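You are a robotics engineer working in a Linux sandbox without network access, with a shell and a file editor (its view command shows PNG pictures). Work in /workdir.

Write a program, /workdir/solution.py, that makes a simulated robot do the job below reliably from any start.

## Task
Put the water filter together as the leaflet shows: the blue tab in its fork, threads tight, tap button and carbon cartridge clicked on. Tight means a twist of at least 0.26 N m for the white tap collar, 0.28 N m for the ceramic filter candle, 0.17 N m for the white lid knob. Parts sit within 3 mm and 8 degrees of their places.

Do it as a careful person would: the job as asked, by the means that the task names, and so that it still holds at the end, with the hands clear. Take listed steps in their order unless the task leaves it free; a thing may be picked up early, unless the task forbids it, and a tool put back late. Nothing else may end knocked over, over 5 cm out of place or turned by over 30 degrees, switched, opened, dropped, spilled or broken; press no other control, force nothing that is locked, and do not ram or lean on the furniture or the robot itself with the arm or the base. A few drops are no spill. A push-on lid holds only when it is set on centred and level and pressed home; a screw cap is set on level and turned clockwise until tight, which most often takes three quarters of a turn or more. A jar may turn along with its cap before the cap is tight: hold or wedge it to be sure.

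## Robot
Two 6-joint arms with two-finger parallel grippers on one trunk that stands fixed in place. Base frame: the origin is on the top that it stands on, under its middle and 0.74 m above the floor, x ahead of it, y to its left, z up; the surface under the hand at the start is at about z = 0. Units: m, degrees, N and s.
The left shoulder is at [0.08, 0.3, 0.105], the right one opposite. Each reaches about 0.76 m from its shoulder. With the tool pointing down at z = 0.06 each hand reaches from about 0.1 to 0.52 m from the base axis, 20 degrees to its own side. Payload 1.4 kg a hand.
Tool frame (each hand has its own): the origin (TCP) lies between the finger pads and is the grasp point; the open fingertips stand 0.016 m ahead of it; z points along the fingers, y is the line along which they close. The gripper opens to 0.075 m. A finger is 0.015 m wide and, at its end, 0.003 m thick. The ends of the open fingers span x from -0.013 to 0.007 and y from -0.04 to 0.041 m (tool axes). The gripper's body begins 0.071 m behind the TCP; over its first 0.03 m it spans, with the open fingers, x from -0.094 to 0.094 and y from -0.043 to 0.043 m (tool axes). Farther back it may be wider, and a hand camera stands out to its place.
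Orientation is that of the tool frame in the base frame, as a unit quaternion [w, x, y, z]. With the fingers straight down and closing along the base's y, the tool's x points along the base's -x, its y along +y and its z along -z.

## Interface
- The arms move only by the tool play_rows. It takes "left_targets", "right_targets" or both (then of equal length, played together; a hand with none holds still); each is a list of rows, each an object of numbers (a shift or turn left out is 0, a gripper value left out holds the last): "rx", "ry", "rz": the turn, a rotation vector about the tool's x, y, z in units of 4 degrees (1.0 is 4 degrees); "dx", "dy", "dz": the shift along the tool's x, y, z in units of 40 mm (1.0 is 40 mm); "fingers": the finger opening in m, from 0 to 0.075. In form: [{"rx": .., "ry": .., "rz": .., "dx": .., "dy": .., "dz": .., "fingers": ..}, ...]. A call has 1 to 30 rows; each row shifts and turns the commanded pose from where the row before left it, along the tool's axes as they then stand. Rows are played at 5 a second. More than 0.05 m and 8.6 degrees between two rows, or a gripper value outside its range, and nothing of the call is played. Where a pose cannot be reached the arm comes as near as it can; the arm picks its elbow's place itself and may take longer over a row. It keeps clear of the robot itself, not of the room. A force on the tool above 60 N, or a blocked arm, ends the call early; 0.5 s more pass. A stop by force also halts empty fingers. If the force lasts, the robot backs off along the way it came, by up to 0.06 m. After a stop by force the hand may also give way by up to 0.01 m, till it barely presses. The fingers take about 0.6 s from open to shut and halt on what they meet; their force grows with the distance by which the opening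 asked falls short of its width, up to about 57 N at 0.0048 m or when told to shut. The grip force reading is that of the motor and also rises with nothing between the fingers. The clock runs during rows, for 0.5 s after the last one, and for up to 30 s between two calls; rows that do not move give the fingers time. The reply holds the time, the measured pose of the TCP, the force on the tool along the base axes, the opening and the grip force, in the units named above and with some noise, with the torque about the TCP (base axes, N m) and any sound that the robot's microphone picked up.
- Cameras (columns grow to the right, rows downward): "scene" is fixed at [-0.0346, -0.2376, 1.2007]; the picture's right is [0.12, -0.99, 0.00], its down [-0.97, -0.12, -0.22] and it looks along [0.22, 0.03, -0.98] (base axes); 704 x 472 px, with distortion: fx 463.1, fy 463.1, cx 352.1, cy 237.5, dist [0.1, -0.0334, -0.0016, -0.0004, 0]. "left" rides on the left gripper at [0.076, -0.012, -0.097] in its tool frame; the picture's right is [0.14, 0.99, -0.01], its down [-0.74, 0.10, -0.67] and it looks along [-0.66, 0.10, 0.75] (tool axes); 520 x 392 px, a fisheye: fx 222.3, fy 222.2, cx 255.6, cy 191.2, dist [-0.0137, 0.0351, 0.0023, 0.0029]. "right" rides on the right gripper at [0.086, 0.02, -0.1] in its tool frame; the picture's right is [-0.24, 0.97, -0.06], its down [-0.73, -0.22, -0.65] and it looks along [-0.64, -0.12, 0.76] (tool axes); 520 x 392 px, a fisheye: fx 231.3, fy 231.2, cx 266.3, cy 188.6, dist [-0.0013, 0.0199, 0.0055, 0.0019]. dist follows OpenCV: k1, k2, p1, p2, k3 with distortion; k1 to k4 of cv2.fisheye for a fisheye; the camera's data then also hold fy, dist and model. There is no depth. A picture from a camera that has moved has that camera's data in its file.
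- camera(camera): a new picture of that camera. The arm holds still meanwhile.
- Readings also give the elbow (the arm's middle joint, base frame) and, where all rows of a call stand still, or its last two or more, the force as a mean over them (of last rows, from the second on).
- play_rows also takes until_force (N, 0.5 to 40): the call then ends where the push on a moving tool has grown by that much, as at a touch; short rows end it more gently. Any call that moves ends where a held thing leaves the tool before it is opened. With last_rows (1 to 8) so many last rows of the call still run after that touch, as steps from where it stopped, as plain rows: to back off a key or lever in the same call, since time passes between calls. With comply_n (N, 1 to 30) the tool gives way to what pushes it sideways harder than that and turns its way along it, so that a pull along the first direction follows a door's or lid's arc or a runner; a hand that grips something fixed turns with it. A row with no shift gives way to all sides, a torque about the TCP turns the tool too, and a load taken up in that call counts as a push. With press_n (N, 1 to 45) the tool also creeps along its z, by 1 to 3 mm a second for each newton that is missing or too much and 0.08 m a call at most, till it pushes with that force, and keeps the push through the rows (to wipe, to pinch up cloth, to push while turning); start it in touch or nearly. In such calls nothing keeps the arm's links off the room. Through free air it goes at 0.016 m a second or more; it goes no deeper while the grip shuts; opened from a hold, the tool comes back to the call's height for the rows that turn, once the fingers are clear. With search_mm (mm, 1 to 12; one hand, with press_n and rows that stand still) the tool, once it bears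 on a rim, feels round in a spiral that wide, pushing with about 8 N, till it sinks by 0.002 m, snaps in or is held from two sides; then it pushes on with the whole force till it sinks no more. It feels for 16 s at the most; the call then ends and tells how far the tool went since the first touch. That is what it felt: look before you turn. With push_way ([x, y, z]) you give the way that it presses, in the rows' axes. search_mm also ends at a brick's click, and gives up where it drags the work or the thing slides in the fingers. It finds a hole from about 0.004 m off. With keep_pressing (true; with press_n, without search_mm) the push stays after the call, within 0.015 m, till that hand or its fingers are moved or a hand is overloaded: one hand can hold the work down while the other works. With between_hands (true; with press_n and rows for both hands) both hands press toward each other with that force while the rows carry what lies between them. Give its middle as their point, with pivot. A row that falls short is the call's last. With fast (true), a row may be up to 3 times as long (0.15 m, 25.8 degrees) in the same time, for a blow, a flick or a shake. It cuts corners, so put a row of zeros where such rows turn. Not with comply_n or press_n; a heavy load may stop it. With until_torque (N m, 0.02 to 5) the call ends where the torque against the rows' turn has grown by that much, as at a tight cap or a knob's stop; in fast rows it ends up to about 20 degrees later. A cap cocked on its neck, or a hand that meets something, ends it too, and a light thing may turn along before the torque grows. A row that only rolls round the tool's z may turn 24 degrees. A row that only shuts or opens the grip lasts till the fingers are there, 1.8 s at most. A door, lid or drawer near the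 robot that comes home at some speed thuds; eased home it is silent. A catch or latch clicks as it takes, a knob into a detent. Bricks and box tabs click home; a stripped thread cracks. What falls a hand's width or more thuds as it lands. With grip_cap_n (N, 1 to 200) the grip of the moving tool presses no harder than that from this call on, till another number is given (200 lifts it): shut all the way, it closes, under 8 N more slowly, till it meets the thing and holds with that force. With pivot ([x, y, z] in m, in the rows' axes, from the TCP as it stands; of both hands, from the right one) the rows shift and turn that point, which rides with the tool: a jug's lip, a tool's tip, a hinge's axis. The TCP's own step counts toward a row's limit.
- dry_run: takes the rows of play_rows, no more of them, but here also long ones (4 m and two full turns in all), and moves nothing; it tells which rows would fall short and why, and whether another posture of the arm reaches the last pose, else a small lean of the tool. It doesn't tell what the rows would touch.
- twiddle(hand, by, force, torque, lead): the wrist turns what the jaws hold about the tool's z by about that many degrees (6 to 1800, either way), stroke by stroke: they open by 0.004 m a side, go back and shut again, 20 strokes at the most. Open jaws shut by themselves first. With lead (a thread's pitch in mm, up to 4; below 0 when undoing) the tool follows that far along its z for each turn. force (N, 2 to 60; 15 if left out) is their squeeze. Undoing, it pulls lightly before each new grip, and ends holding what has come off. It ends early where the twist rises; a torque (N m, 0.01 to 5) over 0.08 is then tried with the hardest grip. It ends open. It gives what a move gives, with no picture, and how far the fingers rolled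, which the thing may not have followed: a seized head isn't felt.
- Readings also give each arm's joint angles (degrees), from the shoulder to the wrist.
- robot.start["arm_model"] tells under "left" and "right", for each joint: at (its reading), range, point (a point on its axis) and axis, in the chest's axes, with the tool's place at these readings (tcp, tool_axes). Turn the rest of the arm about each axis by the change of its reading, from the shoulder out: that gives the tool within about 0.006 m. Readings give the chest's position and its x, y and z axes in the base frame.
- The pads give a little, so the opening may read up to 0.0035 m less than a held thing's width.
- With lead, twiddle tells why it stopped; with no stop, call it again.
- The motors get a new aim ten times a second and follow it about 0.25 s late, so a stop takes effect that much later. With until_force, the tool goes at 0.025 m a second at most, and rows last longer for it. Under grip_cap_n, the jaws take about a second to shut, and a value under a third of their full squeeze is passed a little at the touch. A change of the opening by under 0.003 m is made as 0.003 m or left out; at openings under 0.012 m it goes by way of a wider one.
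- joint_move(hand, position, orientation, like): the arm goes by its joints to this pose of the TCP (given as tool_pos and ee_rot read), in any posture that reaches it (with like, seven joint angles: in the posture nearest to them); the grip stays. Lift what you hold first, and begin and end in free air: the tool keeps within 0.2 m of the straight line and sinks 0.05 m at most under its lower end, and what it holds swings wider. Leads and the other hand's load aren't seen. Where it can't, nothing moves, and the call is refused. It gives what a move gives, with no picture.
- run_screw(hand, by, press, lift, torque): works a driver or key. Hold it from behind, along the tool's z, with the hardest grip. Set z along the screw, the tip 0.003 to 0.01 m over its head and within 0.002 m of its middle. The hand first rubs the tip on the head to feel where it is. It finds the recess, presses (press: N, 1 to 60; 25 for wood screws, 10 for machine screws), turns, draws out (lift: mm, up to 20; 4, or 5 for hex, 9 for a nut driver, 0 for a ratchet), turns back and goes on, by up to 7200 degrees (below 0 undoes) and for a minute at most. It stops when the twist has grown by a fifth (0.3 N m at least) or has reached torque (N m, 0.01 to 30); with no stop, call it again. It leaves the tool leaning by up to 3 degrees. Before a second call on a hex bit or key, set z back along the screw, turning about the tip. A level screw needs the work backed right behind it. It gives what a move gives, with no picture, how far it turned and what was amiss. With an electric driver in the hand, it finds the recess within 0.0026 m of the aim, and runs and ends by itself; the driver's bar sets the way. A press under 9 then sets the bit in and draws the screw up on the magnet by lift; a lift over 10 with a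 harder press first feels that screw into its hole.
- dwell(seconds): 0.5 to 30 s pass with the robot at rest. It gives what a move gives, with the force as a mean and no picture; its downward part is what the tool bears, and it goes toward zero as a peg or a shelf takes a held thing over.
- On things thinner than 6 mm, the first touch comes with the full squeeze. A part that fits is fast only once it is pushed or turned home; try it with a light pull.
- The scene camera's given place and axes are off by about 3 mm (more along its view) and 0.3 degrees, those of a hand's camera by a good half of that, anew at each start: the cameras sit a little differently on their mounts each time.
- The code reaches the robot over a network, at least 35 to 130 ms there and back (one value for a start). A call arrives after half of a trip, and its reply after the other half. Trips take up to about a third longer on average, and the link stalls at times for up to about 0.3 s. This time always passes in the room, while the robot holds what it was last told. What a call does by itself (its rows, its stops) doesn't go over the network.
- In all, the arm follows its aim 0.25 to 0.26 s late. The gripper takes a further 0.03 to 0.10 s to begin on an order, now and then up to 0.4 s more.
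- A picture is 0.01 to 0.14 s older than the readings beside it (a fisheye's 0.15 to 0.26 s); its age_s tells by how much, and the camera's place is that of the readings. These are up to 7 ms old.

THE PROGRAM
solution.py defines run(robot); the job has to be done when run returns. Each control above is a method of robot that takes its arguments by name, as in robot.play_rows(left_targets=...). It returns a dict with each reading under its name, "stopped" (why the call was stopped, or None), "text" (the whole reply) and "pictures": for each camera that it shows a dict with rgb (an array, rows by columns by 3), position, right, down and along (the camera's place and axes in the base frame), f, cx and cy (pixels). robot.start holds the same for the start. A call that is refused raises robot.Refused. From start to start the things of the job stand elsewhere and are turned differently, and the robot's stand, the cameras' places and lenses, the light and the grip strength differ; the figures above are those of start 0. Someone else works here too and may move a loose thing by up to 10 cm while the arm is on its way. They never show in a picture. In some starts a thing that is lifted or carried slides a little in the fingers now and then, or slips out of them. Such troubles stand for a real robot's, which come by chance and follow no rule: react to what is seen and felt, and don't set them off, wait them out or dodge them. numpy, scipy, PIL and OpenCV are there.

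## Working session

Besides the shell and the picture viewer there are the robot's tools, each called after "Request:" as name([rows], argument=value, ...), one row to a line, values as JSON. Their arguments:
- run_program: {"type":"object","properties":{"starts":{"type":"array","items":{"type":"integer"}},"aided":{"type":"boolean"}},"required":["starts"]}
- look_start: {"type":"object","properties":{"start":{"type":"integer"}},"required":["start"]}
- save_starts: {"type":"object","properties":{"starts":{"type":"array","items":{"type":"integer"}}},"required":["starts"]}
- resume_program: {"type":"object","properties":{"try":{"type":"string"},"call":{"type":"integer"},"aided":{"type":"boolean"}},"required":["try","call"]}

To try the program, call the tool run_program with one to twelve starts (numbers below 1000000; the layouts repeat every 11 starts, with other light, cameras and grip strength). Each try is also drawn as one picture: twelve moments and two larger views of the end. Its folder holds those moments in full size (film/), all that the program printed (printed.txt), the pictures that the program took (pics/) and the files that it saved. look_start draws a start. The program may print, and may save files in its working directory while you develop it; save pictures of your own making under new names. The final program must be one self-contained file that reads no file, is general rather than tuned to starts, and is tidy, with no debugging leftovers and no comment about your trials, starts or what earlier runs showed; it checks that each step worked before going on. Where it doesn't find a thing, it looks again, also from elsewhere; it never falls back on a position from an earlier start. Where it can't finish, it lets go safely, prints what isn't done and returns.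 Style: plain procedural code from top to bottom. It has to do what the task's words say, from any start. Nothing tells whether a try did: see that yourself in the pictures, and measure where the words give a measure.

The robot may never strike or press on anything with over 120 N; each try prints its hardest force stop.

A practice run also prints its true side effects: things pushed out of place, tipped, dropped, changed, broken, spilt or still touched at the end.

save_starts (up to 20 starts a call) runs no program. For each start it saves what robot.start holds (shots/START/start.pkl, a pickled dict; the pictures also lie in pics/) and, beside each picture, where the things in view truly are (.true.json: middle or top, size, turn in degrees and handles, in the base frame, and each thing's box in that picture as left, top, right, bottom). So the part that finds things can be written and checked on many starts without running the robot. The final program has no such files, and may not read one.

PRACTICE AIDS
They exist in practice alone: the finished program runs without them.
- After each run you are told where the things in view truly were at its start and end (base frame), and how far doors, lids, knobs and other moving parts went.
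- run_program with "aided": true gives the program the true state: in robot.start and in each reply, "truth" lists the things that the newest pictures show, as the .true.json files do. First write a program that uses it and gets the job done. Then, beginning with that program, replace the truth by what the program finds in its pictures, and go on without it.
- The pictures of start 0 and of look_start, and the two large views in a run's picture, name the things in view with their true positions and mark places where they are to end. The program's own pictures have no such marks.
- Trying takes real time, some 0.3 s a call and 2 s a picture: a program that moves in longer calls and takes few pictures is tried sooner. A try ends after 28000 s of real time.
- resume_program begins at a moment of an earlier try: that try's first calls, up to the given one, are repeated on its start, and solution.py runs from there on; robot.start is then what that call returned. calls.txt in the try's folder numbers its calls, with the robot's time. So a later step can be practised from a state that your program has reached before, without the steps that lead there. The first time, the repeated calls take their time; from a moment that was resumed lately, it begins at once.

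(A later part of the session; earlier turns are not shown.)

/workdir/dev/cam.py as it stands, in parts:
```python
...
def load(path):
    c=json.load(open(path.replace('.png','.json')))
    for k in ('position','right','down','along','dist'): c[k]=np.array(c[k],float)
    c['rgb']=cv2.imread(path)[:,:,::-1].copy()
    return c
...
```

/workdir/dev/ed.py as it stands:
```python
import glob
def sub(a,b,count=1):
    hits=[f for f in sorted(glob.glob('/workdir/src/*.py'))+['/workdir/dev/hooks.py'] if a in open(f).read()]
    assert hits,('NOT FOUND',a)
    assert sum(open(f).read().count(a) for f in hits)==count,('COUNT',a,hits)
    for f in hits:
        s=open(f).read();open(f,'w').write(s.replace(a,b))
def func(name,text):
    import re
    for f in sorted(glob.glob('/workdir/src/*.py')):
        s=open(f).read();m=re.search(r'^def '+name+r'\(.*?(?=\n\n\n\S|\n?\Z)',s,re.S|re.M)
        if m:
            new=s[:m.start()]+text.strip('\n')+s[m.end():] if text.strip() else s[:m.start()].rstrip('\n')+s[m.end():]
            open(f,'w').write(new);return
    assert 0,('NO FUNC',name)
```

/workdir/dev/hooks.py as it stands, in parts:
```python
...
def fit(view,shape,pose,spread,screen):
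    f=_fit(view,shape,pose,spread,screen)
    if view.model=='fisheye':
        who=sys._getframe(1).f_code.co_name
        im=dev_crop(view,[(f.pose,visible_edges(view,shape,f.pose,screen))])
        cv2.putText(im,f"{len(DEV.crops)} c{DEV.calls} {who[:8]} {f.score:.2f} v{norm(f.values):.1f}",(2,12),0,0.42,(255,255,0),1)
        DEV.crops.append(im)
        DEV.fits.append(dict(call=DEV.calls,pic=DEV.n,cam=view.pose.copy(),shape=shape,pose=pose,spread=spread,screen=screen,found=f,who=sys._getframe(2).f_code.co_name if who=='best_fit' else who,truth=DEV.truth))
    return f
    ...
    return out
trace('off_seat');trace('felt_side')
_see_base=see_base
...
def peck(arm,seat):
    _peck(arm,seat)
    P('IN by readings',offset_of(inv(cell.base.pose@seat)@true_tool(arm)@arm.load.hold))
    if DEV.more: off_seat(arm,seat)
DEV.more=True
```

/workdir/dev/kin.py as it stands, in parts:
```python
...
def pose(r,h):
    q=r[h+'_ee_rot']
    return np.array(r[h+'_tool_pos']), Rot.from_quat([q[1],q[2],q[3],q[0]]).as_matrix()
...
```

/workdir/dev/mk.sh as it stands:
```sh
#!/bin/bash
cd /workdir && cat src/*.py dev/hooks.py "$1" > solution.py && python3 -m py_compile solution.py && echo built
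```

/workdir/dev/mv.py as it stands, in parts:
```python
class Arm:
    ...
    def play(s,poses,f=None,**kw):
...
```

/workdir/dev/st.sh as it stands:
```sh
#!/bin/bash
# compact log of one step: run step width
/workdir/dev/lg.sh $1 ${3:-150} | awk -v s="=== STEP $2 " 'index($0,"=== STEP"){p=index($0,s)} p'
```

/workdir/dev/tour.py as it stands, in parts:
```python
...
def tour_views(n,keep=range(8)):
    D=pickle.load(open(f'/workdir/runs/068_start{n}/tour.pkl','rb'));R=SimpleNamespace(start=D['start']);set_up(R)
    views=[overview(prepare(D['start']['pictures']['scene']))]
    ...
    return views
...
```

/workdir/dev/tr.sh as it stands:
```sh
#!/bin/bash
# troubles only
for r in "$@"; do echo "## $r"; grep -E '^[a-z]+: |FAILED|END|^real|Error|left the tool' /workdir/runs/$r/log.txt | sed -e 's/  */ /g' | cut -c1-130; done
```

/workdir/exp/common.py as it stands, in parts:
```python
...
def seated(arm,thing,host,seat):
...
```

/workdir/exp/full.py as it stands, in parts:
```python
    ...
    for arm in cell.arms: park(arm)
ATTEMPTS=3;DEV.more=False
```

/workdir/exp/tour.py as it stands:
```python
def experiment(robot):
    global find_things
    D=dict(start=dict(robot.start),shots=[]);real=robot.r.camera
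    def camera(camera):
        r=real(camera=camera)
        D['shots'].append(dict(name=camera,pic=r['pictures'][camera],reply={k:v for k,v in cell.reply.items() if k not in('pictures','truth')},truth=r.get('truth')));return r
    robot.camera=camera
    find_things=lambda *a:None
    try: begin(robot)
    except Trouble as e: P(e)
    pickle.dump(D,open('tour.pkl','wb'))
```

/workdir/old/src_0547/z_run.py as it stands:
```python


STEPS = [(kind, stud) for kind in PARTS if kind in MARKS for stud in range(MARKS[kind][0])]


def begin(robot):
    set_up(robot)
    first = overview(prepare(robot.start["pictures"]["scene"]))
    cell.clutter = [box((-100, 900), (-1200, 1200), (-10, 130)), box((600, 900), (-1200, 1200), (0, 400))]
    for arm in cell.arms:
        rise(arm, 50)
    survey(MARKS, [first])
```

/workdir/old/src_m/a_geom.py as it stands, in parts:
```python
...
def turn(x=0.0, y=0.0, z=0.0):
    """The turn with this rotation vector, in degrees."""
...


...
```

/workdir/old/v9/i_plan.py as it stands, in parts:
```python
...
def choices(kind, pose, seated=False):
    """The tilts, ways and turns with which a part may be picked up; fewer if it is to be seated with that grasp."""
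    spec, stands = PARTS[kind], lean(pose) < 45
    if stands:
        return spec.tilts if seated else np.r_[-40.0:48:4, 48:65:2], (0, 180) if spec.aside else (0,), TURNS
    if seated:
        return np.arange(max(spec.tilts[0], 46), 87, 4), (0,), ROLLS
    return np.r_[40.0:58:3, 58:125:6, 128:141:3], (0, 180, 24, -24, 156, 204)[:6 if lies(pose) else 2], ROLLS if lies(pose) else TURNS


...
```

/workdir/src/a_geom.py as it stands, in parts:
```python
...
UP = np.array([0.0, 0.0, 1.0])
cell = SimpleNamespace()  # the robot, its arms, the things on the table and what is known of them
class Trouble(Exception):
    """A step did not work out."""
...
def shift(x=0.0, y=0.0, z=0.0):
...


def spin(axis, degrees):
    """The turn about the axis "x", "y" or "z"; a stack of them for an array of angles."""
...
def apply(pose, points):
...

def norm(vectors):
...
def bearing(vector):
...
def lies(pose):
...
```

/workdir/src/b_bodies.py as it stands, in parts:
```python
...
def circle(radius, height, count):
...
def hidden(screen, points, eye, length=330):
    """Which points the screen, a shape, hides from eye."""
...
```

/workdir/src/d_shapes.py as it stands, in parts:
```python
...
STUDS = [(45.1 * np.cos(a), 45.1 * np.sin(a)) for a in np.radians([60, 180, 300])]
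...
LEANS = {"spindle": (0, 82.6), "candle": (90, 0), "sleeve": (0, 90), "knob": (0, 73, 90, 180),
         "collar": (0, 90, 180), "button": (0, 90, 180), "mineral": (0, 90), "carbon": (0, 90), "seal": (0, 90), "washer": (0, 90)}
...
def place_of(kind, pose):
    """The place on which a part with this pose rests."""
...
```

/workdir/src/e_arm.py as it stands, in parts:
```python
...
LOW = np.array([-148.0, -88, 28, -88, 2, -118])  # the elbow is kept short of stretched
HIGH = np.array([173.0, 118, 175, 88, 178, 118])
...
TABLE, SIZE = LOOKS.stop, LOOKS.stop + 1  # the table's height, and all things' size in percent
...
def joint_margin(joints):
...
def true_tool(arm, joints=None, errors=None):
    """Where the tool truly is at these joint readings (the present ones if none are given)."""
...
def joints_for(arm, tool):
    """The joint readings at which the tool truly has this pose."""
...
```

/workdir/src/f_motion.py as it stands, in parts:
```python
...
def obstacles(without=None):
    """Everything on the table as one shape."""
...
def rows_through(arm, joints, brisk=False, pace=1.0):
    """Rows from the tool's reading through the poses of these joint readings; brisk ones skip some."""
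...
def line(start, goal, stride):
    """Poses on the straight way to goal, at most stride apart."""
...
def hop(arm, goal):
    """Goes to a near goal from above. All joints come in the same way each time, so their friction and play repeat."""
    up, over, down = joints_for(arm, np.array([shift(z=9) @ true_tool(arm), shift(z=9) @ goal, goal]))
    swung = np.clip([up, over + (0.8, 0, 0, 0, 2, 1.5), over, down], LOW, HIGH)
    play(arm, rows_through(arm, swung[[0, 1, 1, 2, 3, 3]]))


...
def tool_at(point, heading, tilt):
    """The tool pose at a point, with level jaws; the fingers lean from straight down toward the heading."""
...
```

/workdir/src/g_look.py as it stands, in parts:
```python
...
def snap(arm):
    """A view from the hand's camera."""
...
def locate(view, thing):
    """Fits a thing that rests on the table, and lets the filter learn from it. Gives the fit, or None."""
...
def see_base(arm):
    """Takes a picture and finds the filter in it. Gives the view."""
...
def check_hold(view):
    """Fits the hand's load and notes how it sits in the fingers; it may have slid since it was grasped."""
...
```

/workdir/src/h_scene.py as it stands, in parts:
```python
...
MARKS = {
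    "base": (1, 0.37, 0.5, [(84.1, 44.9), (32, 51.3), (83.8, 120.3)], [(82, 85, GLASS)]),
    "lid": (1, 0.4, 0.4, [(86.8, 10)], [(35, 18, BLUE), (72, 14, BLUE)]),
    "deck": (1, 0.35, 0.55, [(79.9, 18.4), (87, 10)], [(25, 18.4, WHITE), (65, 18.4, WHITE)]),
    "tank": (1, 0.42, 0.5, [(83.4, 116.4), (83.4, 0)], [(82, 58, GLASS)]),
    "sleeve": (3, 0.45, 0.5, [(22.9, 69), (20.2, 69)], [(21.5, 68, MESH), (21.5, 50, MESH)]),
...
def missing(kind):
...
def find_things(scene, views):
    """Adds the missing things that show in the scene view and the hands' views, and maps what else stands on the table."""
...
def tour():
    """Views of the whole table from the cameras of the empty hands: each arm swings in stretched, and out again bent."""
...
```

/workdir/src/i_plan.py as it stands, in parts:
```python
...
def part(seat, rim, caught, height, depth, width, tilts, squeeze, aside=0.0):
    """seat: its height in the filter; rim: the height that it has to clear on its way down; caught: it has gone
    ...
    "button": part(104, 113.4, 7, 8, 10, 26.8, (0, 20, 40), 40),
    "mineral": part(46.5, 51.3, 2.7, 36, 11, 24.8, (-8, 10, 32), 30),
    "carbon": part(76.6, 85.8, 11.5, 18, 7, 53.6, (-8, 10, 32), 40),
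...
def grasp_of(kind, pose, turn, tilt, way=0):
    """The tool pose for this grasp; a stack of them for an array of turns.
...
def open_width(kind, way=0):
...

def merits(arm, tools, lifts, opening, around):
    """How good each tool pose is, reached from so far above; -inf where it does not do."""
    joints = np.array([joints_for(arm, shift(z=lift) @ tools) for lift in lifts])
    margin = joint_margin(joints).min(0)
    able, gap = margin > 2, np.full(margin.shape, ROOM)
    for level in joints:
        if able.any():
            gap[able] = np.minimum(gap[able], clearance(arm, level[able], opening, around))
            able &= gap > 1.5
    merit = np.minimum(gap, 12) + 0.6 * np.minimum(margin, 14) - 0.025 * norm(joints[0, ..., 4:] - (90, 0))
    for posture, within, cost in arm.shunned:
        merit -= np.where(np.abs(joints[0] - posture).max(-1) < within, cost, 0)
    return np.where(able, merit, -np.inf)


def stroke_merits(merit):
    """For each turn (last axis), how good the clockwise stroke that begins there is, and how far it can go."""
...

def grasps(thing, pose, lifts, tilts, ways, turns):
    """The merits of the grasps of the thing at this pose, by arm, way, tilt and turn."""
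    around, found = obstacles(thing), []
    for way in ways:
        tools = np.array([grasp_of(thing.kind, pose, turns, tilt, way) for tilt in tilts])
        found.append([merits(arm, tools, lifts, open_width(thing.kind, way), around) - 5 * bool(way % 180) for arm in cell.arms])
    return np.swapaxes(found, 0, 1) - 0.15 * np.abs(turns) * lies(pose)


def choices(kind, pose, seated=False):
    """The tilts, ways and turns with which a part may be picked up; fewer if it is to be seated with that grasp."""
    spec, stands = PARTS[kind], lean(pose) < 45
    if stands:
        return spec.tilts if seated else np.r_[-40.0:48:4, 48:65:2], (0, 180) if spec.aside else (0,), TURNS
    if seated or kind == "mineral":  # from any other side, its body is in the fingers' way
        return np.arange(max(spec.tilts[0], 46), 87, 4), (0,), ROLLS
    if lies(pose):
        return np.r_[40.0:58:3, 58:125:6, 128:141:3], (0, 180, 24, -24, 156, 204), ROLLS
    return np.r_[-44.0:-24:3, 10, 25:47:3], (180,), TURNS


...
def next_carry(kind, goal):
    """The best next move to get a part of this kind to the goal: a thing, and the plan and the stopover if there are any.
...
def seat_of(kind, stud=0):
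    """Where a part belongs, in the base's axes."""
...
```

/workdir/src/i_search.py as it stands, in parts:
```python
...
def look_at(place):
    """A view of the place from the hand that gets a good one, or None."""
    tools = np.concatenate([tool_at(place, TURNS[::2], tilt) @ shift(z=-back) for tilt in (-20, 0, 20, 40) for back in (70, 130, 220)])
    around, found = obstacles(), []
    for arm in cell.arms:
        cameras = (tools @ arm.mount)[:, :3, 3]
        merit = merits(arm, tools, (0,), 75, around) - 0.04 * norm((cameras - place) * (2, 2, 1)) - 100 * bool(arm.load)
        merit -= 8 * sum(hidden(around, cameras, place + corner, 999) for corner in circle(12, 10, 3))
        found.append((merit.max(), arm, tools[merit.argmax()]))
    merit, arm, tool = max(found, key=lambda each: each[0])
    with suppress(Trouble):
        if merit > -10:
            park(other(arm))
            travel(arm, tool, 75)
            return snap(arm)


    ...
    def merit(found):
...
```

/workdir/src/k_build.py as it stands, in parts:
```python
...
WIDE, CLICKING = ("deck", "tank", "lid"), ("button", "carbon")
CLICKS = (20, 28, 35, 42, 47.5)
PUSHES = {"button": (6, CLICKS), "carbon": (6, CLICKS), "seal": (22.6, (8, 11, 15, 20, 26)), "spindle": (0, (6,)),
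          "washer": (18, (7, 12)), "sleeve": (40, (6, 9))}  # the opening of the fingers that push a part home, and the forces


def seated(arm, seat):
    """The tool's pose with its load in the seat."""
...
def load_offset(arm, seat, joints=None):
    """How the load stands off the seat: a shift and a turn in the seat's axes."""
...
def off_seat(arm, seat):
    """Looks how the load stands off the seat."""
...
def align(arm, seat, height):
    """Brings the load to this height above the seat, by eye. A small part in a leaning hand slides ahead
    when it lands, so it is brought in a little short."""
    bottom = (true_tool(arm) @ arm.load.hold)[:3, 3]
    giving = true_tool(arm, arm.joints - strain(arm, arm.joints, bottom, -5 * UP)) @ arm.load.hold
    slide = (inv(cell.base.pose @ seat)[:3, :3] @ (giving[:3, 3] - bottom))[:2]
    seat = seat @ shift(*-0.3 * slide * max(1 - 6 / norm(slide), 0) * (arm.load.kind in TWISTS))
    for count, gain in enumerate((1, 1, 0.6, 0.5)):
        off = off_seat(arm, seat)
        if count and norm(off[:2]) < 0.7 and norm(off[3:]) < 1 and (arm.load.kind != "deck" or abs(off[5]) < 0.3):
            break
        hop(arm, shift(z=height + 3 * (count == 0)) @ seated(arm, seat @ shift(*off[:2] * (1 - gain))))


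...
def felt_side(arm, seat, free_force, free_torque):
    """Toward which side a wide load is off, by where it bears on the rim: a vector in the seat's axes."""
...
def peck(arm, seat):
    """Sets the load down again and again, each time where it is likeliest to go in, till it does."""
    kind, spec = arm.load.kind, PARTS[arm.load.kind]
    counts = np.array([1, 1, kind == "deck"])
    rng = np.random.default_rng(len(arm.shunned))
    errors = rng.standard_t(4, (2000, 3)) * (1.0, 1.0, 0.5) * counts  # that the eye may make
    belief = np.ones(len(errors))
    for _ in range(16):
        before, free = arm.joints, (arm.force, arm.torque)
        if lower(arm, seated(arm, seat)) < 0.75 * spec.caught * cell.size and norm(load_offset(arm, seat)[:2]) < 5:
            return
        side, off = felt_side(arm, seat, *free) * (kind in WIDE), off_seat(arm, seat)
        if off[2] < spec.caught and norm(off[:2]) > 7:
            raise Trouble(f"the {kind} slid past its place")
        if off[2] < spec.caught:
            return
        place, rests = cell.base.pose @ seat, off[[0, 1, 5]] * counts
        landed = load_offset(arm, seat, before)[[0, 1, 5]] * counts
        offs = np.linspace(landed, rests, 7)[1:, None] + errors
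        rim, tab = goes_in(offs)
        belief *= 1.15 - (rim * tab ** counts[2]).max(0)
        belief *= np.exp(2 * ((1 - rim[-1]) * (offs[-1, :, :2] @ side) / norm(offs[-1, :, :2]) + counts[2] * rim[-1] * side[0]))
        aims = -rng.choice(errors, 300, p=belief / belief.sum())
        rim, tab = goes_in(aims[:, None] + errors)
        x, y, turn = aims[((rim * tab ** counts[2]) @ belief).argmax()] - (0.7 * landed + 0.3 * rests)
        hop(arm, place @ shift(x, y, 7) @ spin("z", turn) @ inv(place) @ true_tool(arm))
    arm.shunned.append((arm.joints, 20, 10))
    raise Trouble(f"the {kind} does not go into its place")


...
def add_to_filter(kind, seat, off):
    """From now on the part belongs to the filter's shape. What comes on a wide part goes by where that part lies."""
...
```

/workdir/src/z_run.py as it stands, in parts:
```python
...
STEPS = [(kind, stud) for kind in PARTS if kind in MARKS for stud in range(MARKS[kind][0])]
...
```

```bash
cd /workdir && python3 - <<'E'
exec(open('/workdir/dev/ed.py').read())
sub('"mineral": part(46.5, 51.3, 2.7, 36, 11, 24.8, (-8, 10, 32), 30)','"mineral": part(46.5, 54.7, 6.4, 24, 9, 54.6, (-8, 10, 32), 40)')
sub('''    if seated or kind == "mineral":  # from any other side, its body is in the fingers' way
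''','''    if seated:
''')
sub('''PUSHES = {"button": (6, CLICKS), "carbon": (6, CLICKS), "seal": (22.6, (8, 11, 15, 20, 26)), "spindle": (0, (6,)),
          "washer": (18, (7, 12)), "sleeve": (40, (6, 9))}  # the opening of the fingers that push a part home, and the forces
''','''# the opening of the fingers that push a part home, and the forces
PUSHES = {"button": (6, CLICKS), "carbon": (6, CLICKS), "seal": (22.6, (8, 11, 15, 20, 26)), "spindle": (0, (6,)),
          "mineral": (6, (10, 18, 28, 40)), "washer": (18, (7, 12)), "sleeve": (40, (6, 9))}
''')
sub('''    swung = np.clip([up, over + (0.8, 0, 0, 0, 2, 1.5), over, down], LOW, HIGH)
''','''    swung = np.r_[np.clip([up, over + (0.8, 0, 0, 0, 2, 1.5), over], LOW, HIGH), [down]]
''')
func('rise','''def leaning(arm, tool):
    """The joint readings for this tool pose, with the hand leaning outward as far as the wrist's range demands."""
    frame = shift(*tool[:3, 3]) @ spin("z", bearing((tool - arm.foot)[:3, 3]))
    joints = joints_for(arm, frame @ spin("y", -np.arange(30.0)) @ inv(frame) @ tool)
    return joints[(joints[:, 3] < HIGH[3]).argmax()]


def rise(arm, height):
    """Straight up by this height, or as far as the arm gets. A hand that has pressed needs a second go."""
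    goal = shift(z=height) @ true_tool(arm)
    for _ in range(2):
        joints = np.array([leaning(arm, tool) for tool in line(true_tool(arm), goal, 15.0)])
        joints = joints[np.cumprod(joint_margin(joints) > -0.5) > 0]
        if len(joints) and goal[2, 3] - true_tool(arm)[2, 3] > min(5, height / 2):
            play(arm, rows_through(arm, joints))
''')
func('off_seat','''def off_seat(view, seat):
    """How the load stands off the seat in this view."""
    if not check_hold(view):
        raise Trouble(f"the {view.arm.load.kind} does not show in the fingers")
    return load_offset(view.arm, seat)
''')
sub('''        off = off_seat(arm, seat)
        if count and''','''        off = off_seat(see_base(arm), seat)
        if norm(off[3:5]) > 6 and merits(arm, seated(arm, seat)[None], (height, height + 9), arm.opening, obstacles()) == -np.inf:
            raise Trouble(f"the {arm.load.kind} has slid too far in the fingers")
        if count and''')
sub('''        side, off = felt_side(arm, seat, *free) * (kind in WIDE), off_seat(arm, seat)
''','''        side, view = felt_side(arm, seat, *free) * (kind in WIDE), snap(arm)
        locate(view, cell.base)
        off = off_seat(view, seat)
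''')
sub('''    if view.model=='fisheye':
        who''','''    if view.model=='fisheye' and not hasattr(view,'tone'):
        who''')
E
cat dev/plan.py | head -40; ls dev/cells; for s in 7 8 9 10 11 12; do dev/st.sh 069_start45 $s 200 | grep -B7 -A4 -E "^(washer|candle):"; done
```

```text
exec(open('/workdir/dev/scn.py').read());exec(open('/workdir/src/z_run.py').read())
def setup(n):
    S=load(n);vars(cell).update(pickle.load(open(f'/tmp/cell{n}.pkl','rb')));s,T=truths(S['truth'])
    for k,q in T:
        if missing(k) and k!='candle' and all(norm(q[:2,3]-t.pose[:2,3])>25 for t in cell.things): cell.things.append(new_thing(k,shift(z=-q[2,3])@q@grow(cell.size/s)))
    [vars(t).setdefault('cover',[]) for t in cell.things];cell.studs = sorted(STUDS, key=lambda stud: -sum(norm(apply(cell.base.pose, (*stud, 0)) - arm.foot[:3, 3]) for arm in cell.arms))
def tag(p): return f'{p.arm.name[0]}{p.merit:.0f}t{p.tilt:.0f}'+(f'/{p.stroke:.0f}' if p.stroke else '')
if __name__=='__main__':
  for n in map(int,sys.argv[1:]):
    setup(n);out=[];t0=time.time()
    for kind,stud in STEPS:
        seat=seat_of(kind,stud);loose=[t for t in cell.things if t.kind==kind];o='none'
        if loose:
            o=''
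            try:
                while True:
                    t,p,stop=next_carry(kind,cell.base.pose@seat);o+=tag(p)
                    if stop is None: break
                    o+=f'({t.pose[0,3]:.0f},{t.pose[1,3]:.0f})>';t.pose=stop;t.stopovers+=1
            except Trouble: t=loose[0];o+='FAIL'+str([t.pose[:2,3].round().tolist() for t in loose])
            cell.things.remove(t)
        if kind in TWISTS:
            name = "candle's top" if kind == "candle" else kind
            try:
                a,tilt,turn,stroke=best_hand(lambda turn,tilt:grasp_of(name,cell.base.pose@seat@shift(z=3),turn,tilt),PARTS[name].tilts,(0,20),PARTS[name].width*cell.size+14,True);o+=f'+{a.name[0]}t{tilt:.0f}/{stroke:.0f}'
            except Trouble: o+='+FAIL'
        add_to_filter(kind,seat,np.zeros(6));out.append(kind[:3]+':'+o)
    print(n,cell.base.pose[:2,3].round(),f'{time.time()-t0:.0f}s',' '.join(out),flush=True)
cell0.pkl
cell1.pkl
cell10.pkl
cell2.pkl
cell3.pkl
cell4.pkl
cell5.pkl
cell6.pkl
cell7.pkl
cell8.pkl
cell9.pkl
[405|737] grip right washer 0 -> None F[0.2 -0.2 -0.1] T[0.03, -0.01, 0.0] o32.3 z10.8
[408|741] off [1.6 -3.7 31.8 0.2 -1.2 0.1]
[410|744] off [-2. 1.3 27.7 -0.1 0.4 -0.2]
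[412|746] off [0.4 1.4 23.7 -0.1 0.1 -0.2]
[414|748] off [0.8 1.4 23.5 -0.2 -0. 0.3]
[418|759] lower -> 10.9 F[-1.5 -0.7 6.6] T[-0.01, 0.05, -0.02] o32.3 z153.4
[418|759] side [0. 0.2]
washer: the washer does not show in the fingers
[425|772] survey -> view missing []
[429|785] lower -> 11.9 F[-0.6 -0.9 5.2] T[-0.07, 0.03, 0.0] o32.0 z17.7
[432|787] set_down right [140. -60. -6.4] 60.0 -> None
[432|787] next_carry washer [432.7 -105.9 125.3] -> (washer[119. 119. -6.] plan(right w0 t24 90>120 sFalse m21) None)
[572|1049] === STEP 11 ('candle', 1)
[572|1049] next_carry candle [396. -37.1 131.1] -> (candle[519. -171. 12.] plan(right w0 t131 0>0 sFalse m22) [340. 173.7 12.3])
[574|1055] examine view candle[519. -171. 12.] [536. -128.3 -6.5] 15 -> fit(0.25 v1.0 l90)
candle: the candle is not where it was seen
[631|1150] survey -> view missing []
[631|1150] next_carry candle [396. -37.1 131.1] -> (candle[474. -223. 12.] plan(right w0 t131 12>0 sFalse m22) [340. 173.7 12.3])
[634|1168] examine view candle[471. -224. 12.] [495.1 -184. -6.7] 5 -> fit(0.65 v0.2 l90)
[637|1172] barred right [498.8 -179.9 18.7] -> False
```

```bash
cd /workdir && python3 - <<'E'
exec(open('/workdir/dev/ed.py').read())
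sub('''def merits(arm, tools, lifts, opening, around):
    """How good each tool pose is, reached from so far above; -inf where it does not do."""
''','''def merits(arm, tools, lifts, opening, around, place=None):
    """How good each tool pose is, reached from so far above; -inf where it does not do.
    From up there, the hand's camera should see the place."""
''')
sub('''        merit -= np.where(np.abs(joints[0] - posture).max(-1) < within, cost, 0)
''','''        merit -= np.where(np.abs(joints[0] - posture).max(-1) < within, cost, 0)
    if place is not None and able.any():
        cameras = (tools[able] @ arm.mount)[:, :3, 3] + lifts[-1] * UP
        merit[able] -= 8 * sum(hidden(around, cameras, place + corner, 999) for corner in circle(10, 8, 3))
''')
sub('''        merit = merits(arm, tools, (0,), 75, around) - 0.04 * norm((cameras - place) * (2, 2, 1)) - 100 * bool(arm.load)
        merit -= 8 * sum(hidden(around, cameras, place + corner, 999) for corner in circle(12, 10, 3))
''','''        merit = merits(arm, tools, (0,), 75, around, place) - 0.04 * norm((cameras - place) * (2, 2, 1)) - 100 * bool(arm.load)
''')
func('grasps','''def grasps(thing, pose, lifts, tilts, ways, turns):
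    """The merits of the grasps of the thing at this pose, by arm, way, tilt and turn."""
    around, place, found = obstacles(thing), place_of(thing.kind, pose), []
    place = place if place[2] < cell.errors[TABLE] + 30 and thing.kind in LEANS else None
    for way in ways:
        tools, opening = np.array([grasp_of(thing.kind, pose, turns, tilt, way) for tilt in tilts]), open_width(thing.kind, way)
        found.append([merits(arm, tools, lifts, opening, around, place) - 5 * bool(way % 180) for arm in cell.arms])
    return np.swapaxes(found, 0, 1) - 0.15 * np.abs(turns) * lies(pose)
''')
E
cat > dev/plan2.py <<'E'
# plans the whole job on the surveyed tours (cells cached in dev/cells/tourN.pkl)
exec(open('/workdir/dev/tour.py').read());exec(open('/workdir/src/z_run.py').read())
import os
def surveyed(n):
    f=f'/workdir/dev/cells/tour{n}.pkl'
    if not os.path.exists(f):
        V=tour_views(n);find_things(V[1],V[2:]);pickle.dump({k:v for k,v in vars(cell).items() if k not in('robot','reply')},open(f,'wb'))
    vars(cell).update(pickle.load(open(f,'rb')));cell.studs = sorted(STUDS, key=lambda stud: -sum(norm(apply(cell.base.pose, (*stud, 0)) - arm.foot[:3, 3]) for arm in cell.arms))
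def tag(p): return f'{p.arm.name[0]}{p.merit:.0f}t{p.tilt:.0f}'+(f'/{p.stroke:.0f}' if p.stroke else '')
if __name__=='__main__':
  for n in map(int,sys.argv[1:]):
    surveyed(n);out=[];t0=time.time();miss=[k for k in MARKS if missing(k)]
    for kind,stud in STEPS:
        seat=seat_of(kind,stud);loose=[t for t in cell.things if t.kind==kind];o='none'
        if loose:
            o=''
            while True:
                t,p,stop=next_carry(kind,cell.base.pose@seat)
                if not p: o+='FAIL'+str(t.pose[:2,3].round());break
                o+=tag(p)
                if stop is None: break
                o+=f'({t.kind[:3]}{t.pose[0,3]:.0f},{t.pose[1,3]:.0f})>';t.pose=stop;t.stopovers+=1
            cell.things.remove(t)
        add_to_filter(kind,seat,np.zeros(6));out.append(kind[:3]+':'+o)
    print(n,miss,cell.base.pose[:2,3].round(),round(bearing(cell.base.pose[:3,0])),f'{time.time()-t0:.0f}s',' '.join(o for o in out if '>' in o or 'FAIL' in o or 'none' in o or int(re.findall(r'-?\d+',o)[0])<16),flush=True)
E
export OMP_NUM_THREADS=1 OPENBLAS_NUM_THREADS=1; (python3 dev/plan2.py 54 45 28 53 35 18 > /tmp/a.txt 2>&1 & python3 dev/plan2.py 38 36 30 44 59 > /tmp/b.txt 2>&1; wait); cat /tmp/a.txt /tmp/b.txt
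```

```text
Still running in the background as job /tmp/bash_jobs.1000/c8de802fceed (pid 5373).
```

```bash
cd /workdir && cat /tmp/a.txt /tmp/b.txt; sed -i 's/if DEV.more: off_seat(arm,seat)/pass/' dev/hooks.py; sed -i 's/ATTEMPTS=3/ATTEMPTS=4/' exp/full.py; cat dev/lg.sh; cat > /tmp/t1.py <<'E'
exec(open('/workdir/dev/plan2.py').read().split("\nif __name__")[0])
surveyed(54);arm=cell.arms[0]
for z in (100,200,300,400):
    t=tool_at((450,190,z),0,-3);q=leaning(arm,t);print(z,q.round(),true_tool(arm,q)[:3,3].round())
print(merits(arm, tool_at((450,190,300),0,-30)[None], (3, 12), 40, obstacles()) == -np.inf)
E
python3 /tmp/t1.py; python3 -m pyflakes --version 2>/dev/null
```

```text
54 [] [360. 246.] -80 17s sea:l26t-8(sea483,259)>l32t16 can:r28t106(can374,-67)>l29t62/120 can:r29t88(can239,-159)>l29t62/110 sle:l27t-4(sle147,378)>l34t44 kno:l28t-16(kno76,435)>l24t48/60
45 [] [397. -81.] -92 28s col:l23t-8(col115,213)>r29t36/110 can:r24t118(can519,-171)>r24t66/70 sle:r19t54(sle537,-0)>r34t44
28 [] [365.  -2.] -78 19s can:r13t134(can520,98)>l30t62/110 can:r23t118(can539,-24)>l31t62/120
53 [] [336. 236.] -95 21s col:l15t36/30 can:l19t70(can452,216)>l29t66/90
35 [] [385.  62.] -97 20s col:l25t-16(col92,421)>l26t40/120 can:l14t124(can590,-24)>r33t62/120 can:r30t88(can485,-280)>r28t62/100 kno:l30t12(kno159,379)>l29t48/80
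38 [] [377. 240.] -98 17s can:l27t94(can543,103)>l31t62/110 can:r29t82(can212,-105)>r27t66/70 can:l20t128(can518,204)>l26t78/80
36 [] [436. -37.] -76 36s sea:r21t-36(sea135,-324)>r32t20 but:l27t-8(but156,350)>l34t20 kno:l34t44(kno286,340)>r22t48/40
30 [] [385.  29.] -104 17s can:r31t64(can427,-311)>r31t66/110 can:r26t88(can114,-115)>l29t66/120
44 [] [ 423. -185.] -82 12s can:r29t112(can297,-461)>l27t74/80 can:r29t82(can171,-432)>r30t74/110 lid:l35t40(lid428,298)>r34t40
59 [] [372. 138.] -91 6s can:l18t124(can473,199)>r30t66/100
#!/bin/bash
# compact log
grep -v -e check_hold -e KEPT -e '^  File' -e '^    ' /workdir/runs/$1/log.txt | sed -e 's/  */ /g' -e 's/\[ /[/g' -e 's/off_seat \([lr]\)[a-z]* \[[^]]*\] ->/off/' -e 's/lower [a-z]* \[[^]]*\]/lower/' -e 's/felt_side.*->/side/' -e 's/array//g' | cut -c1-${2:-170}
100 [14. 45. 49. 88. 89. 13.] [450. 190. 100.]
200 [14. 31. 47. 87. 88. 13.] [450. 190. 200.]
300 [ 14.  45.  14. 123.  89.  13.] [382. 207. 230.]
400 [ 14.  40.  14. 129.  89.  13.] [344. 217. 266.]
[ True]
```

```bash
cd /workdir && dev/mk.sh exp/full.py && python3 -c "import ast;ast.parse(open('solution.py').read());print('ok')"; mkdir -p old/v13 && cp src/*.py old/v13/
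```

```text
built
ok
```

Request:
run_program(starts=[21,24,25,30], aided=true)

```text
start 21: the program ran to its end; ended at 1985 s after 1025 calls; force stops 0; side effects: none; picture: runs/070_start21/film.png
truly, at the start (base frame, m): filter base middle [0.336, 0.236, 0.058], turned -80.0 degrees; red tap seal middle [0.481, 0.26, -0.001], turned -37.0 degrees; tap spindle middle [0.328, -0.095, 0.025], turned 177.0 degrees; mineral stone cartridge middle [0.345, 0.61, 0.016], turned 162.0 degrees; candle deck middle [0.482, 0.0, 0.018], turned -86.0 degrees; black rubber washer middle [0.043, 0.608, -0.001], turned 9.0 degrees; blue mesh sleeve middle [0.146, 0.378, 0.029], turned -166.0 degrees; black rubber washer middle [0.145, -0.049, -0.001], turned -22.0 degrees; blue mesh sleeve middle [0.154, 0.009, 0.029], turned -14.0 degrees; black rubber washer middle [0.263, 0.123, -0.001], turned -101.0 degrees; blue mesh sleeve middle [0.143, 0.485, 0.029], turned 6.0 degrees; clear upper tank middle [0.445, 0.497, 0.052], turned -75.0 degrees; blue filter lid middle [0.607, 0.69, 0.019], turned -10.0 degrees; white tap collar middle [0.278, 0.482, 0.006], turned 30.0 degrees; blue tap button middle [0.229, 0.779, 0.005], turned 9.0 degrees; black carbon cartridge middle [0.483, 0.358, 0.011], turned 175.0 degrees
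truly, at the end (base frame, m): filter base middle [0.336, 0.24, 0.058], turned -81.0 degrees; candle deck middle [0.36, 0.241, 0.125], turned -81.0 degrees; blue mesh sleeve middle [0.325, 0.226, 0.155], turned 102.0 degrees; blue mesh sleeve middle [0.352, 0.294, 0.155], turned -114.0 degrees; clear upper tank middle [0.359, 0.253, 0.17], turned -115.0 degrees; blue filter lid middle [0.36, 0.253, 0.241], turned -64.0 degrees; white tap collar middle [0.243, 0.233, 0.081], turned -99.0 degrees; blue tap button middle [0.243, 0.233, 0.104], turned -86.0 degrees; white lid knob middle [0.36, 0.253, 0.266], turned -92.0 degrees; white switch module middle [0.209, -0.345, 0.013], turned -139.0 degrees; white switch module middle [0.376, -0.337, 0.013], turned -55.0 degrees; red switch module middle [0.43, -0.381, 0.013], turned -107.0 degrees; narrow cover plate middle [0.476, -0.612, 0.014], turned -86.0 degrees; white switch module middle [0.265, -0.265, 0.013], turned -59.0 degrees; plate rest middle [0.517, -0.609, 0.003], turned -86.0 degrees; white switch module middle [0.328, -0.233, 0.013], turned -41.0 degrees

start 24: the program ran to its end; ended at 1923 s after 983 calls; force stops 0; side effects: none; picture: runs/070_start24/film.png
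truly, at the start (base frame, m): filter base middle [0.363, 0.059, 0.055], turned -97.0 degrees; red tap seal middle [0.322, -0.067, -0.001], turned -79.0 degrees; tap spindle middle [0.164, 0.047, 0.024], turned 4.0 degrees; mineral stone cartridge middle [0.503, 0.117, 0.015], turned -28.0 degrees; candle deck middle [0.465, -0.134, 0.017], turned -71.0 degrees; black rubber washer middle [0.287, -0.167, -0.001], turned 15.0 degrees; blue mesh sleeve middle [0.109, 0.188, 0.028], turned 135.0 degrees; black rubber washer middle [0.173, -0.008, -0.001], turned -139.0 degrees; blue mesh sleeve middle [0.278, -0.311, 0.028], turned 27.0 degrees; black rubber washer middle [0.255, -0.23, -0.001], turned -100.0 degrees; blue mesh sleeve middle [0.101, -0.067, 0.028], turned 83.0 degrees; clear upper tank middle [0.425, 0.285, 0.049], turned -77.0 degrees; blue filter lid middle [0.645, 0.426, 0.018], turned -172.0 degrees; white tap collar middle [0.092, 0.417, 0.006], turned 143.0 degrees; blue tap button middle [0.23, 0.219, 0.005], turned -95.0 degrees; black carbon cartridge middle [0.389, 0.541, 0.01], turned -3.0 degrees
truly, at the end (base frame, m): filter base middle [0.363, 0.067, 0.055], turned -106.0 degrees; candle deck middle [0.385, 0.057, 0.119], turned -107.0 degrees; blue mesh sleeve middle [0.349, 0.059, 0.148], turned 54.0 degrees; blue mesh sleeve middle [0.4, 0.106, 0.148], turned 62.0 degrees; blue mesh sleeve middle [0.416, 0.038, 0.148], turned 126.0 degrees; clear upper tank middle [0.389, 0.068, 0.162], turned -111.0 degrees; blue filter lid middle [0.389, 0.068, 0.229], turned 125.0 degrees; white tap collar middle [0.28, 0.098, 0.077], turned 0.0 degrees; blue tap button middle [0.281, 0.098, 0.099], turned -132.0 degrees; ceramic filter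 candle middle [0.349, 0.058, 0.163], turned 56.0 degrees; white lid knob middle [0.389, 0.068, 0.253], turned -119.0 degrees; white switch module middle [0.223, -0.516, 0.014], turned -92.0 degrees; white switch module middle [0.308, -0.535, 0.014], turned -136.0 degrees; white switch module middle [0.224, -0.432, 0.014], turned -58.0 degrees; red switch module middle [0.375, -0.546, 0.014], turned -145.0 degrees; white switch module middle [0.334, -0.419, 0.014], turned -113.0 degrees

start 25: the program ran to its end; ended at 2074 s after 1127 calls; force stops 0; side effects: filter tank is still touched; picture: runs/070_start25/film.png
truly, at the start (base frame, m): filter base middle [0.414, -0.049, 0.06], turned -75.0 degrees; red tap seal middle [0.135, -0.32, 0.001], turned -10.0 degrees; tap spindle middle [0.463, -0.379, 0.028], turned 150.0 degrees; mineral stone cartridge middle [0.149, 0.201, 0.018], turned -159.0 degrees; candle deck middle [0.583, 0.403, 0.02], turned -77.0 degrees; black rubber washer middle [0.337, 0.147, 0.001], turned 64.0 degrees; blue mesh sleeve middle [0.384, 0.47, 0.032], turned 106.0 degrees; blue mesh sleeve middle [0.331, 0.42, 0.032], turned 93.0 degrees; black rubber washer middle [0.308, -0.311, 0.001], turned 119.0 degrees; blue mesh sleeve middle [0.092, -0.127, 0.032], turned -43.0 degrees; clear upper tank middle [0.473, 0.207, 0.054], turned -116.0 degrees; blue filter lid middle [0.447, -0.239, 0.021], turned 84.0 degrees; white tap collar middle [0.253, 0.299, 0.008], turned -9.0 degrees; blue tap button middle [0.156, 0.35, 0.007], turned -50.0 degrees; black carbon cartridge middle [0.391, 0.362, 0.013], turned -98.0 degrees; ceramic filter candle middle [0.332, -0.173, 0.017], turned -96.0 degrees
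truly, at the end (base frame, m): filter base middle [0.413, -0.045, 0.06], turned -80.0 degrees; candle deck middle [0.438, -0.045, 0.128], turned -79.0 degrees; black rubber washer middle [0.429, 0.009, 0.128], turned 74.0 degrees; blue mesh sleeve middle [0.431, 0.008, 0.159], turned 39.0 degrees; blue mesh sleeve middle [0.477, -0.048, 0.159], turned -13.0 degrees; blue mesh sleeve middle [0.403, -0.062, 0.159], turned 24.0 degrees; clear upper tank middle [0.274, -0.484, 0.182], turned 130.0 degrees; blue filter lid middle [0.451, -0.236, 0.021], turned 83.0 degrees; white tap collar middle [0.319, -0.055, 0.083], turned 33.0 degrees; blue tap button middle [0.32, -0.054, 0.107], turned 160.0 degrees; ceramic filter candle middle [0.477, -0.048, 0.175], turned -20.0 degrees; ceramic filter candle middle [0.403, -0.062, 0.175], turned -55.0 degrees; ceramic filter candle middle [0.502, -0.008, 0.144], turned -109.0 degrees; white lid knob middle [0.286, 0.339, 0.012], turned 169.0 degrees; white switch module middle [0.268, -0.509, 0.016], turned -57.0 degrees; white switch module middle [0.153, -0.512, 0.016], turned -64.0 degrees

start 30: the program ran to its end; ended at 1987 s after 1032 calls; force stops 0; side effects: none; picture: runs/070_start30/film.png
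truly, at the start (base frame, m): filter base middle [0.359, 0.028, 0.05], turned -103.0 degrees; red tap seal middle [0.234, -0.375, -0.005], turned -130.0 degrees; tap spindle middle [0.309, 0.198, 0.02], turned 177.0 degrees; mineral stone cartridge middle [0.34, 0.265, 0.01], turned 116.0 degrees; candle deck middle [0.466, -0.165, 0.013], turned -107.0 degrees; black rubber washer middle [0.154, -0.212, -0.005], turned -33.0 degrees; blue mesh sleeve middle [0.273, 0.532, 0.023], turned 3.0 degrees; black rubber washer middle [0.537, -0.065, -0.005], turned 138.0 degrees; blue mesh sleeve middle [0.32, -0.383, 0.023], turned -86.0 degrees; black rubber washer middle [0.567, 0.041, -0.005], turned 94.0 degrees; blue mesh sleeve middle [0.311, -0.281, 0.023], turned -15.0 degrees; clear upper tank middle [0.496, 0.247, 0.044], turned -92.0 degrees; blue filter lid middle [0.569, 0.486, 0.013], turned 12.0 degrees; white tap collar middle [0.166, 0.088, 0.002], turned 109.0 degrees; blue tap button middle [0.329, 0.318, 0.0], turned 132.0 degrees; black carbon cartridge middle [0.329, 0.395, 0.006], turned 162.0 degrees
truly, at the end (base frame, m): filter base middle [0.361, 0.033, 0.05], turned -107.0 degrees; candle deck middle [0.382, 0.023, 0.114], turned -108.0 degrees; blue mesh sleeve middle [0.346, 0.025, 0.142], turned 38.0 degrees; clear upper tank middle [0.386, 0.033, 0.157], turned -132.0 degrees; blue filter lid middle [0.386, 0.034, 0.223], turned -59.0 degrees; white tap collar middle [0.279, 0.065, 0.072], turned 27.0 degrees; blue tap button middle [0.279, 0.065, 0.094], turned 16.0 degrees; ceramic filter candle middle [0.346, 0.024, 0.157], turned -128.0 degrees; white lid knob middle [0.386, 0.034, 0.247], turned 3.0 degrees; white switch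 module middle [0.189, -0.569, 0.01], turned -102.0 degrees; white switch module middle [0.279, -0.523, 0.01], turned -67.0 degrees; white switch module middle [0.184, -0.492, 0.01], turned -63.0 degrees; white switch module middle [0.244, -0.47, 0.01], turned -153.0 degrees; red switch module middle [0.324, -0.591, 0.01], turned -41.0 degrees; amber pilot light middle [0.383, -0.543, 0.009], turned -82.0 degrees; green fuse cap middle [0.387, -0.483, 0.006], turned 79.0 degrees
```

```bash
cd /workdir; dev/tr.sh 070_start21 070_start24 070_start25 070_start30; ls runs/070_start25 | grep -v fits[0-9] | tr '\n' ' '; dev/st.sh 070_start21 4 150 | tail -12
```

```text
## 070_start21
[409|750] >> stopped in row 3 (left hand): the held thing left the tool; the commanded pose is now the measured one
washer: the washer slipped out of the fingers
[1024|1980] END failed []
real 5202 cpu 326 {'play_rows': [391, 1454, 1093], 'camera': [238, 213, 0], 'dry_run': [23, 21, 0], 'play_rows+press': [197, 2292,
## 070_start24
washer: the fingers missed the washer
[982|1917] END failed []
real 4774 cpu 321 {'play_rows': [396, 1382, 1103], 'camera': [233, 199, 0], 'dry_run': [26, 20, 0], 'play_rows+press': [167, 2044,
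## 070_start25
seal: the seal is not where it was seen
deck: the deck does not go into its place
[695|1224] >> stopped in row 3 (right hand): the held thing left the tool; the commanded pose is now the measured one
candle: the candle slipped out of the fingers
[716|1267] >> stopped in row 3 (right hand): the held thing left the tool; the commanded pose is now the measured one
candle: the candle slipped out of the fingers
[739|1316] >> stopped in row 10 (left hand): the held thing left the tool; the commanded pose is now the measured one
candle: the candle slipped out of the fingers
candle: the fingers missed the candle
[783|1410] FAILED candle Trouble('the candle could not be fitted')
sleeve: the sleeve slid past its place
tank: the tank does not show in the fingers
tank: the filter's base is not where it was seen
tank: the right arm was stopped on its way
tank: the right arm was stopped on its way
[1125|2065] FAILED tank Trouble('the tank could not be fitted')
[1125|2065] END failed ['candle', 'tank']
real 4184 cpu 355 {'play_rows': [403, 1050, 1094], 'camera': [307, 261, 0], 'dry_run': [28, 21, 0], 'play_rows+press': [103, 899, 
## 070_start30
carbon: the carbon is not where it was seen
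carbon: the carbon has slid too far in the fingers
carbon: the carbon has slid too far in the fingers
washer: the washer lay where no hand could grip it
[1031|1982] END failed []
real 4748 cpu 314 {'play_rows': [404, 1366, 1129], 'camera': [263, 210, 0], 'dry_run': [22, 17, 0], 'play_rows+press': [168, 1992,
calls.txt film film.png fits.pkl log.txt p0.pkl p1.pkl p10.pkl p11.pkl p12.pkl p13.pkl p14.pkl p2.pkl p3.pkl p4.pkl p5.pkl p6.pkl p7.pkl p8.pkl p9.pkl pics printed.txt s1.pkl s10.pkl s11.pkl s13.pkl s14.pkl s15.pkl s16.pkl s2.pkl s3.pkl s4.pkl s5.pkl s6.pkl s7.pkl s8.pkl s9.pkl solution.py [306|583] lower -> 4.4 F[1.3 -0.2 5.3] T[-0.01, -0.02, -0.03] o50.2 z78.4
[306|583] IN by readings [-0.9 -0.2 4.7 -0.1 0.3 -0.1]
[309|586] seat_check left mineral [0. 0. 46.5] -> [-0.2 0.2 5. 0.2 -0.2 0. ]
[309|586] best_hand fn (20 32 44 56 68) (0) 45 True -> (left 20 130.0 120.0)
[311|590] seat_check left mineral [0. 0. 46.5] -> [-0.3 0.2 4.9 0.4 0.4 -0. ]
[313|596] seat_check left mineral [0. 0. 46.5] -> [0.1 0.1 4.5 0.4 -0.1 0. ]
[313|596] best_hand fn (8 14 20 28 36 44) (0 22.4) 9 False -> (left 20 70.0 0.0)
[321|609] lower 5 -> 4.1 F[-1.1 0.2 5.9] T[0.01, 0.03, -0.03] o6.3 z100.1
[322|611] bear 10 0 moved [-0.8 -0.5 -0.7] [0.1 0.2 0. ] F[-0.2 0.6 8.6] T[-0.02, -0.03, -0.03] o6.3 z99.5 
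[323|613] bear 18 0 moved [-1.7 0.7 -4.7] [0.1 0.9 -0. ] F[0.3 -0.2 15.1] T[0.0, 0.07, -0.01] o6.3 z94.8 [-0. 1. 1. 3. -0. 0.]
[326|615] seat_check left mineral [0. 0. 46.5] -> [0.3 0.1 0.5 2.9 -1.1 0. ]
[326|615] base est [358.7 247.1 -1.5] -83.4 size 0.939 true [337. 238. 58.] tilt 0 yaw -83.0 [-0.003, 0.118] [(([359., 248., 60.]), 2, 99.0, [0.04, 0.
```

```bash
cd /workdir && dev/st.sh 070_start25 11 190 | grep -vE "barred|side" | head -70
```

```text
[687|1209] === STEP 11 ('candle', 1)
[687|1209] next_carry candle [427.6 7.1 131.6] -> (candle[230. -184. 18.] plan(right w0 t66 -24>140 s80.0 m24) None)
[689|1216] examine view candle[229. -184. 18.] [212.3 -224.9 0.3] 5 -> fit(0.72 v1.0 l90)
[690|1216] go_above candle[229. -184. 18.] plan(right w0 t66 -24>140 s80.0 m24) -> True
[694|1224] grip right candle 0 -> None F[-0.1 0.1 -0.2] T[0.05, -0.02, -0.02] o35.2 z27.4
[695|1224] >> stopped in row 3 (right hand): the held thing left the tool; the commanded pose is now the measured one
candle: the candle slipped out of the fingers
[702|1237] survey -> view missing ['candle']
[705|1247] look_at [132. -196. 0.3] -> view
[705|1247] examine view candle [132. -196. 0.3] 11 -> fit(0.85 v1.6 l90)
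[707|1250] look_at [122.6 -199.5 0.3] -> view
[707|1250] examine view candle [122.6 -199.5 0.3] 5 -> fit(0.85 v1.3 l90)
[707|1250] search candle view -> None [('candle[210. -3. 18.]', 90), ('candle[137. -157. 18.]', 90)] true [(([477., -48., 175.]), 0, -18.0, [0.131, 0.219])]
[707|1250] next_carry candle [427.5 7. 131.6] -> (candle[137. -157. 18.] plan(right w204 t64 12>0 sFalse m13) [308.8 -348.8 18.3])
[709|1257] examine view candle[137. -158. 18.] [122.6 -199.6 0.3] 5 -> fit(0.76 v1.3 l90)
[710|1257] go_above candle[137. -158. 18.] plan(right w204 t64 12>0 sFalse m13) -> True
[715|1267] grip right candle 24 -> None F[1.7 -0.4 1.5] T[0.12, -0.03, 0.12] o35.7 z23.2
[716|1267] >> stopped in row 3 (right hand): the held thing left the tool; the commanded pose is now the measured one
candle: the candle slipped out of the fingers
[723|1282] survey -> view missing ['candle']
[726|1291] look_at [132. -196. 0.3] -> view
[726|1291] examine view candle [132. -196. 0.3] 11 -> fit(0.85 v1.3 l90)
[728|1295] look_at [135.8 -194.5 0.3] -> view
[728|1295] examine view candle [135.8 -194.5 0.3] 5 -> fit(0.85 v1.2 l90)
[728|1295] search candle view -> None [('candle[210. -3. 18.]', 90), ('candle[165. -161. 18.]', 90)] true [(([477., -48., 175.]), 0, -18.0, [0.131, 0.219])]
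[728|1295] next_carry candle [427.5 7. 131.6] -> (candle[210. -3. 18.] plan(left w0 t62 24>100 s120.0 m18) None)
[731|1308] examine view candle[211. -6. 18.] [215.3 38. 0.3] 5 -> fit(0.74 v0.5 l90)
[734|1311] go_above candle[210. -6. 18.] plan(left w0 t62 24>100 s120.0 m18) -> True
[737|1315] grip left candle 0 -> None F[-0.9 0.1 0.4] T[0.04, -0.01, 0.01] o35.4 z26.0
[739|1316] >> stopped in row 10 (left hand): the held thing left the tool; the commanded pose is now the measured one
candle: the candle slipped out of the fingers
[746|1332] survey -> view missing ['candle']
[750|1344] look_at [320. 44. 0.2] -> view
[750|1344] examine view candle [320. 44. 0.2] 11 -> fit(0.82 v1.7 l90)
[752|1348] look_at [328.3 36.4 0.2] -> view
[752|1348] examine view candle [328.3 36.4 0.2] 5 -> fit(0.81 v1.5 l90)
[752|1348] search candle view -> None [('candle[165. -161. 18.]', 90), ('candle[301. 1. 18.]', 90)] true [(([477., -48., 175.]), 0, -18.0, [0.131, 0.219]), (([136., -191., 17.]), 90, -42.0, 
[752|1348] next_carry candle [427.5 7.1 131.6] -> (candle[301. 1. 18.] plan(left w0 t70 -24>90 s100.0 m25) None)
[756|1364] examine view candle[301. 2. 18.] [329.9 35.6 0.3] 5 -> fit(0.69 v1.4 l90)
[759|1367] go_above candle[301. 2. 18.] plan(left w0 t70 -24>90 s100.0 m25) -> True
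[763|1373] grip left candle 0 -> None F[-0.3 -0.1 0.7] T[0.1, -0.06, 0.04] o35.2 z28.9
[766|1379] off_seat view [-45.3 -0.4 138. ] -> [-0.6 -1.4 28.4 0.3 1.4 -1.4]
[768|1381] off_seat view [-45.3 -0.4 138. ] -> [-0. 0.8 24.6 0.1 -0.6 0.1]
[770|1383] off_seat view [-45.3 -0.4 138. ] -> [-0.6 -0.7 20.9 -0.2 0.2 0.1]
[772|1385] off_seat view [-45.3 -0.4 138. ] -> [-0.8 -0.7 21.6 0.2 0.1 0. ]
[775|1393] lower -> 10.7 F[0. -1.9 3.9] T[0.07, 0.08, -0.04] o35.2 z200.6
[776|1393] off_seat view [-45.1 0. 138. ] -> [5.9 -2.4 11.8 -1.4 -2.2 0.7]
[776|1393] IN by readings [5.9 -2.4 11.8 -1.4 -2.2 0.7]
[777|1394] bear 7 0 moved [-0.4 -0.9 -1.6] [0. 0.7 -0.1] F[-0.4 1.5 6.9] T[0.0, -0.09, 0.03] o35.2 z199.1 
[778|1397] bear 7 -100.0 moved [-0.5 2.3 0.6] [-0.5 1.8 -99.8] F[-2.2 1. 5.6] T[0.03, -0.04, 0.01] o35.2 z199.9 
[780|1400] best_hand fn [20. 24. 28. 32. 36. 40. 44. 48. 52. 56. 60. 64. 68.] (0 20) 41.0 True -> (left 68.0 100.0 120.0)
[782|1406] part 0.07 [1.1 0.4 -4.7 -0. 7. ] base [436.3 -35.9 0.4] -77.0 [([439.0, -48.0, 128.0], -77.0), ([477.0, -49.0, 175.0], -18.0), ([491.0, -7.0, 144.0], -103.0)]
candle: the fingers missed the candle
[783|1410] FAILED candle Trouble('the candle could not be fitted')
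```

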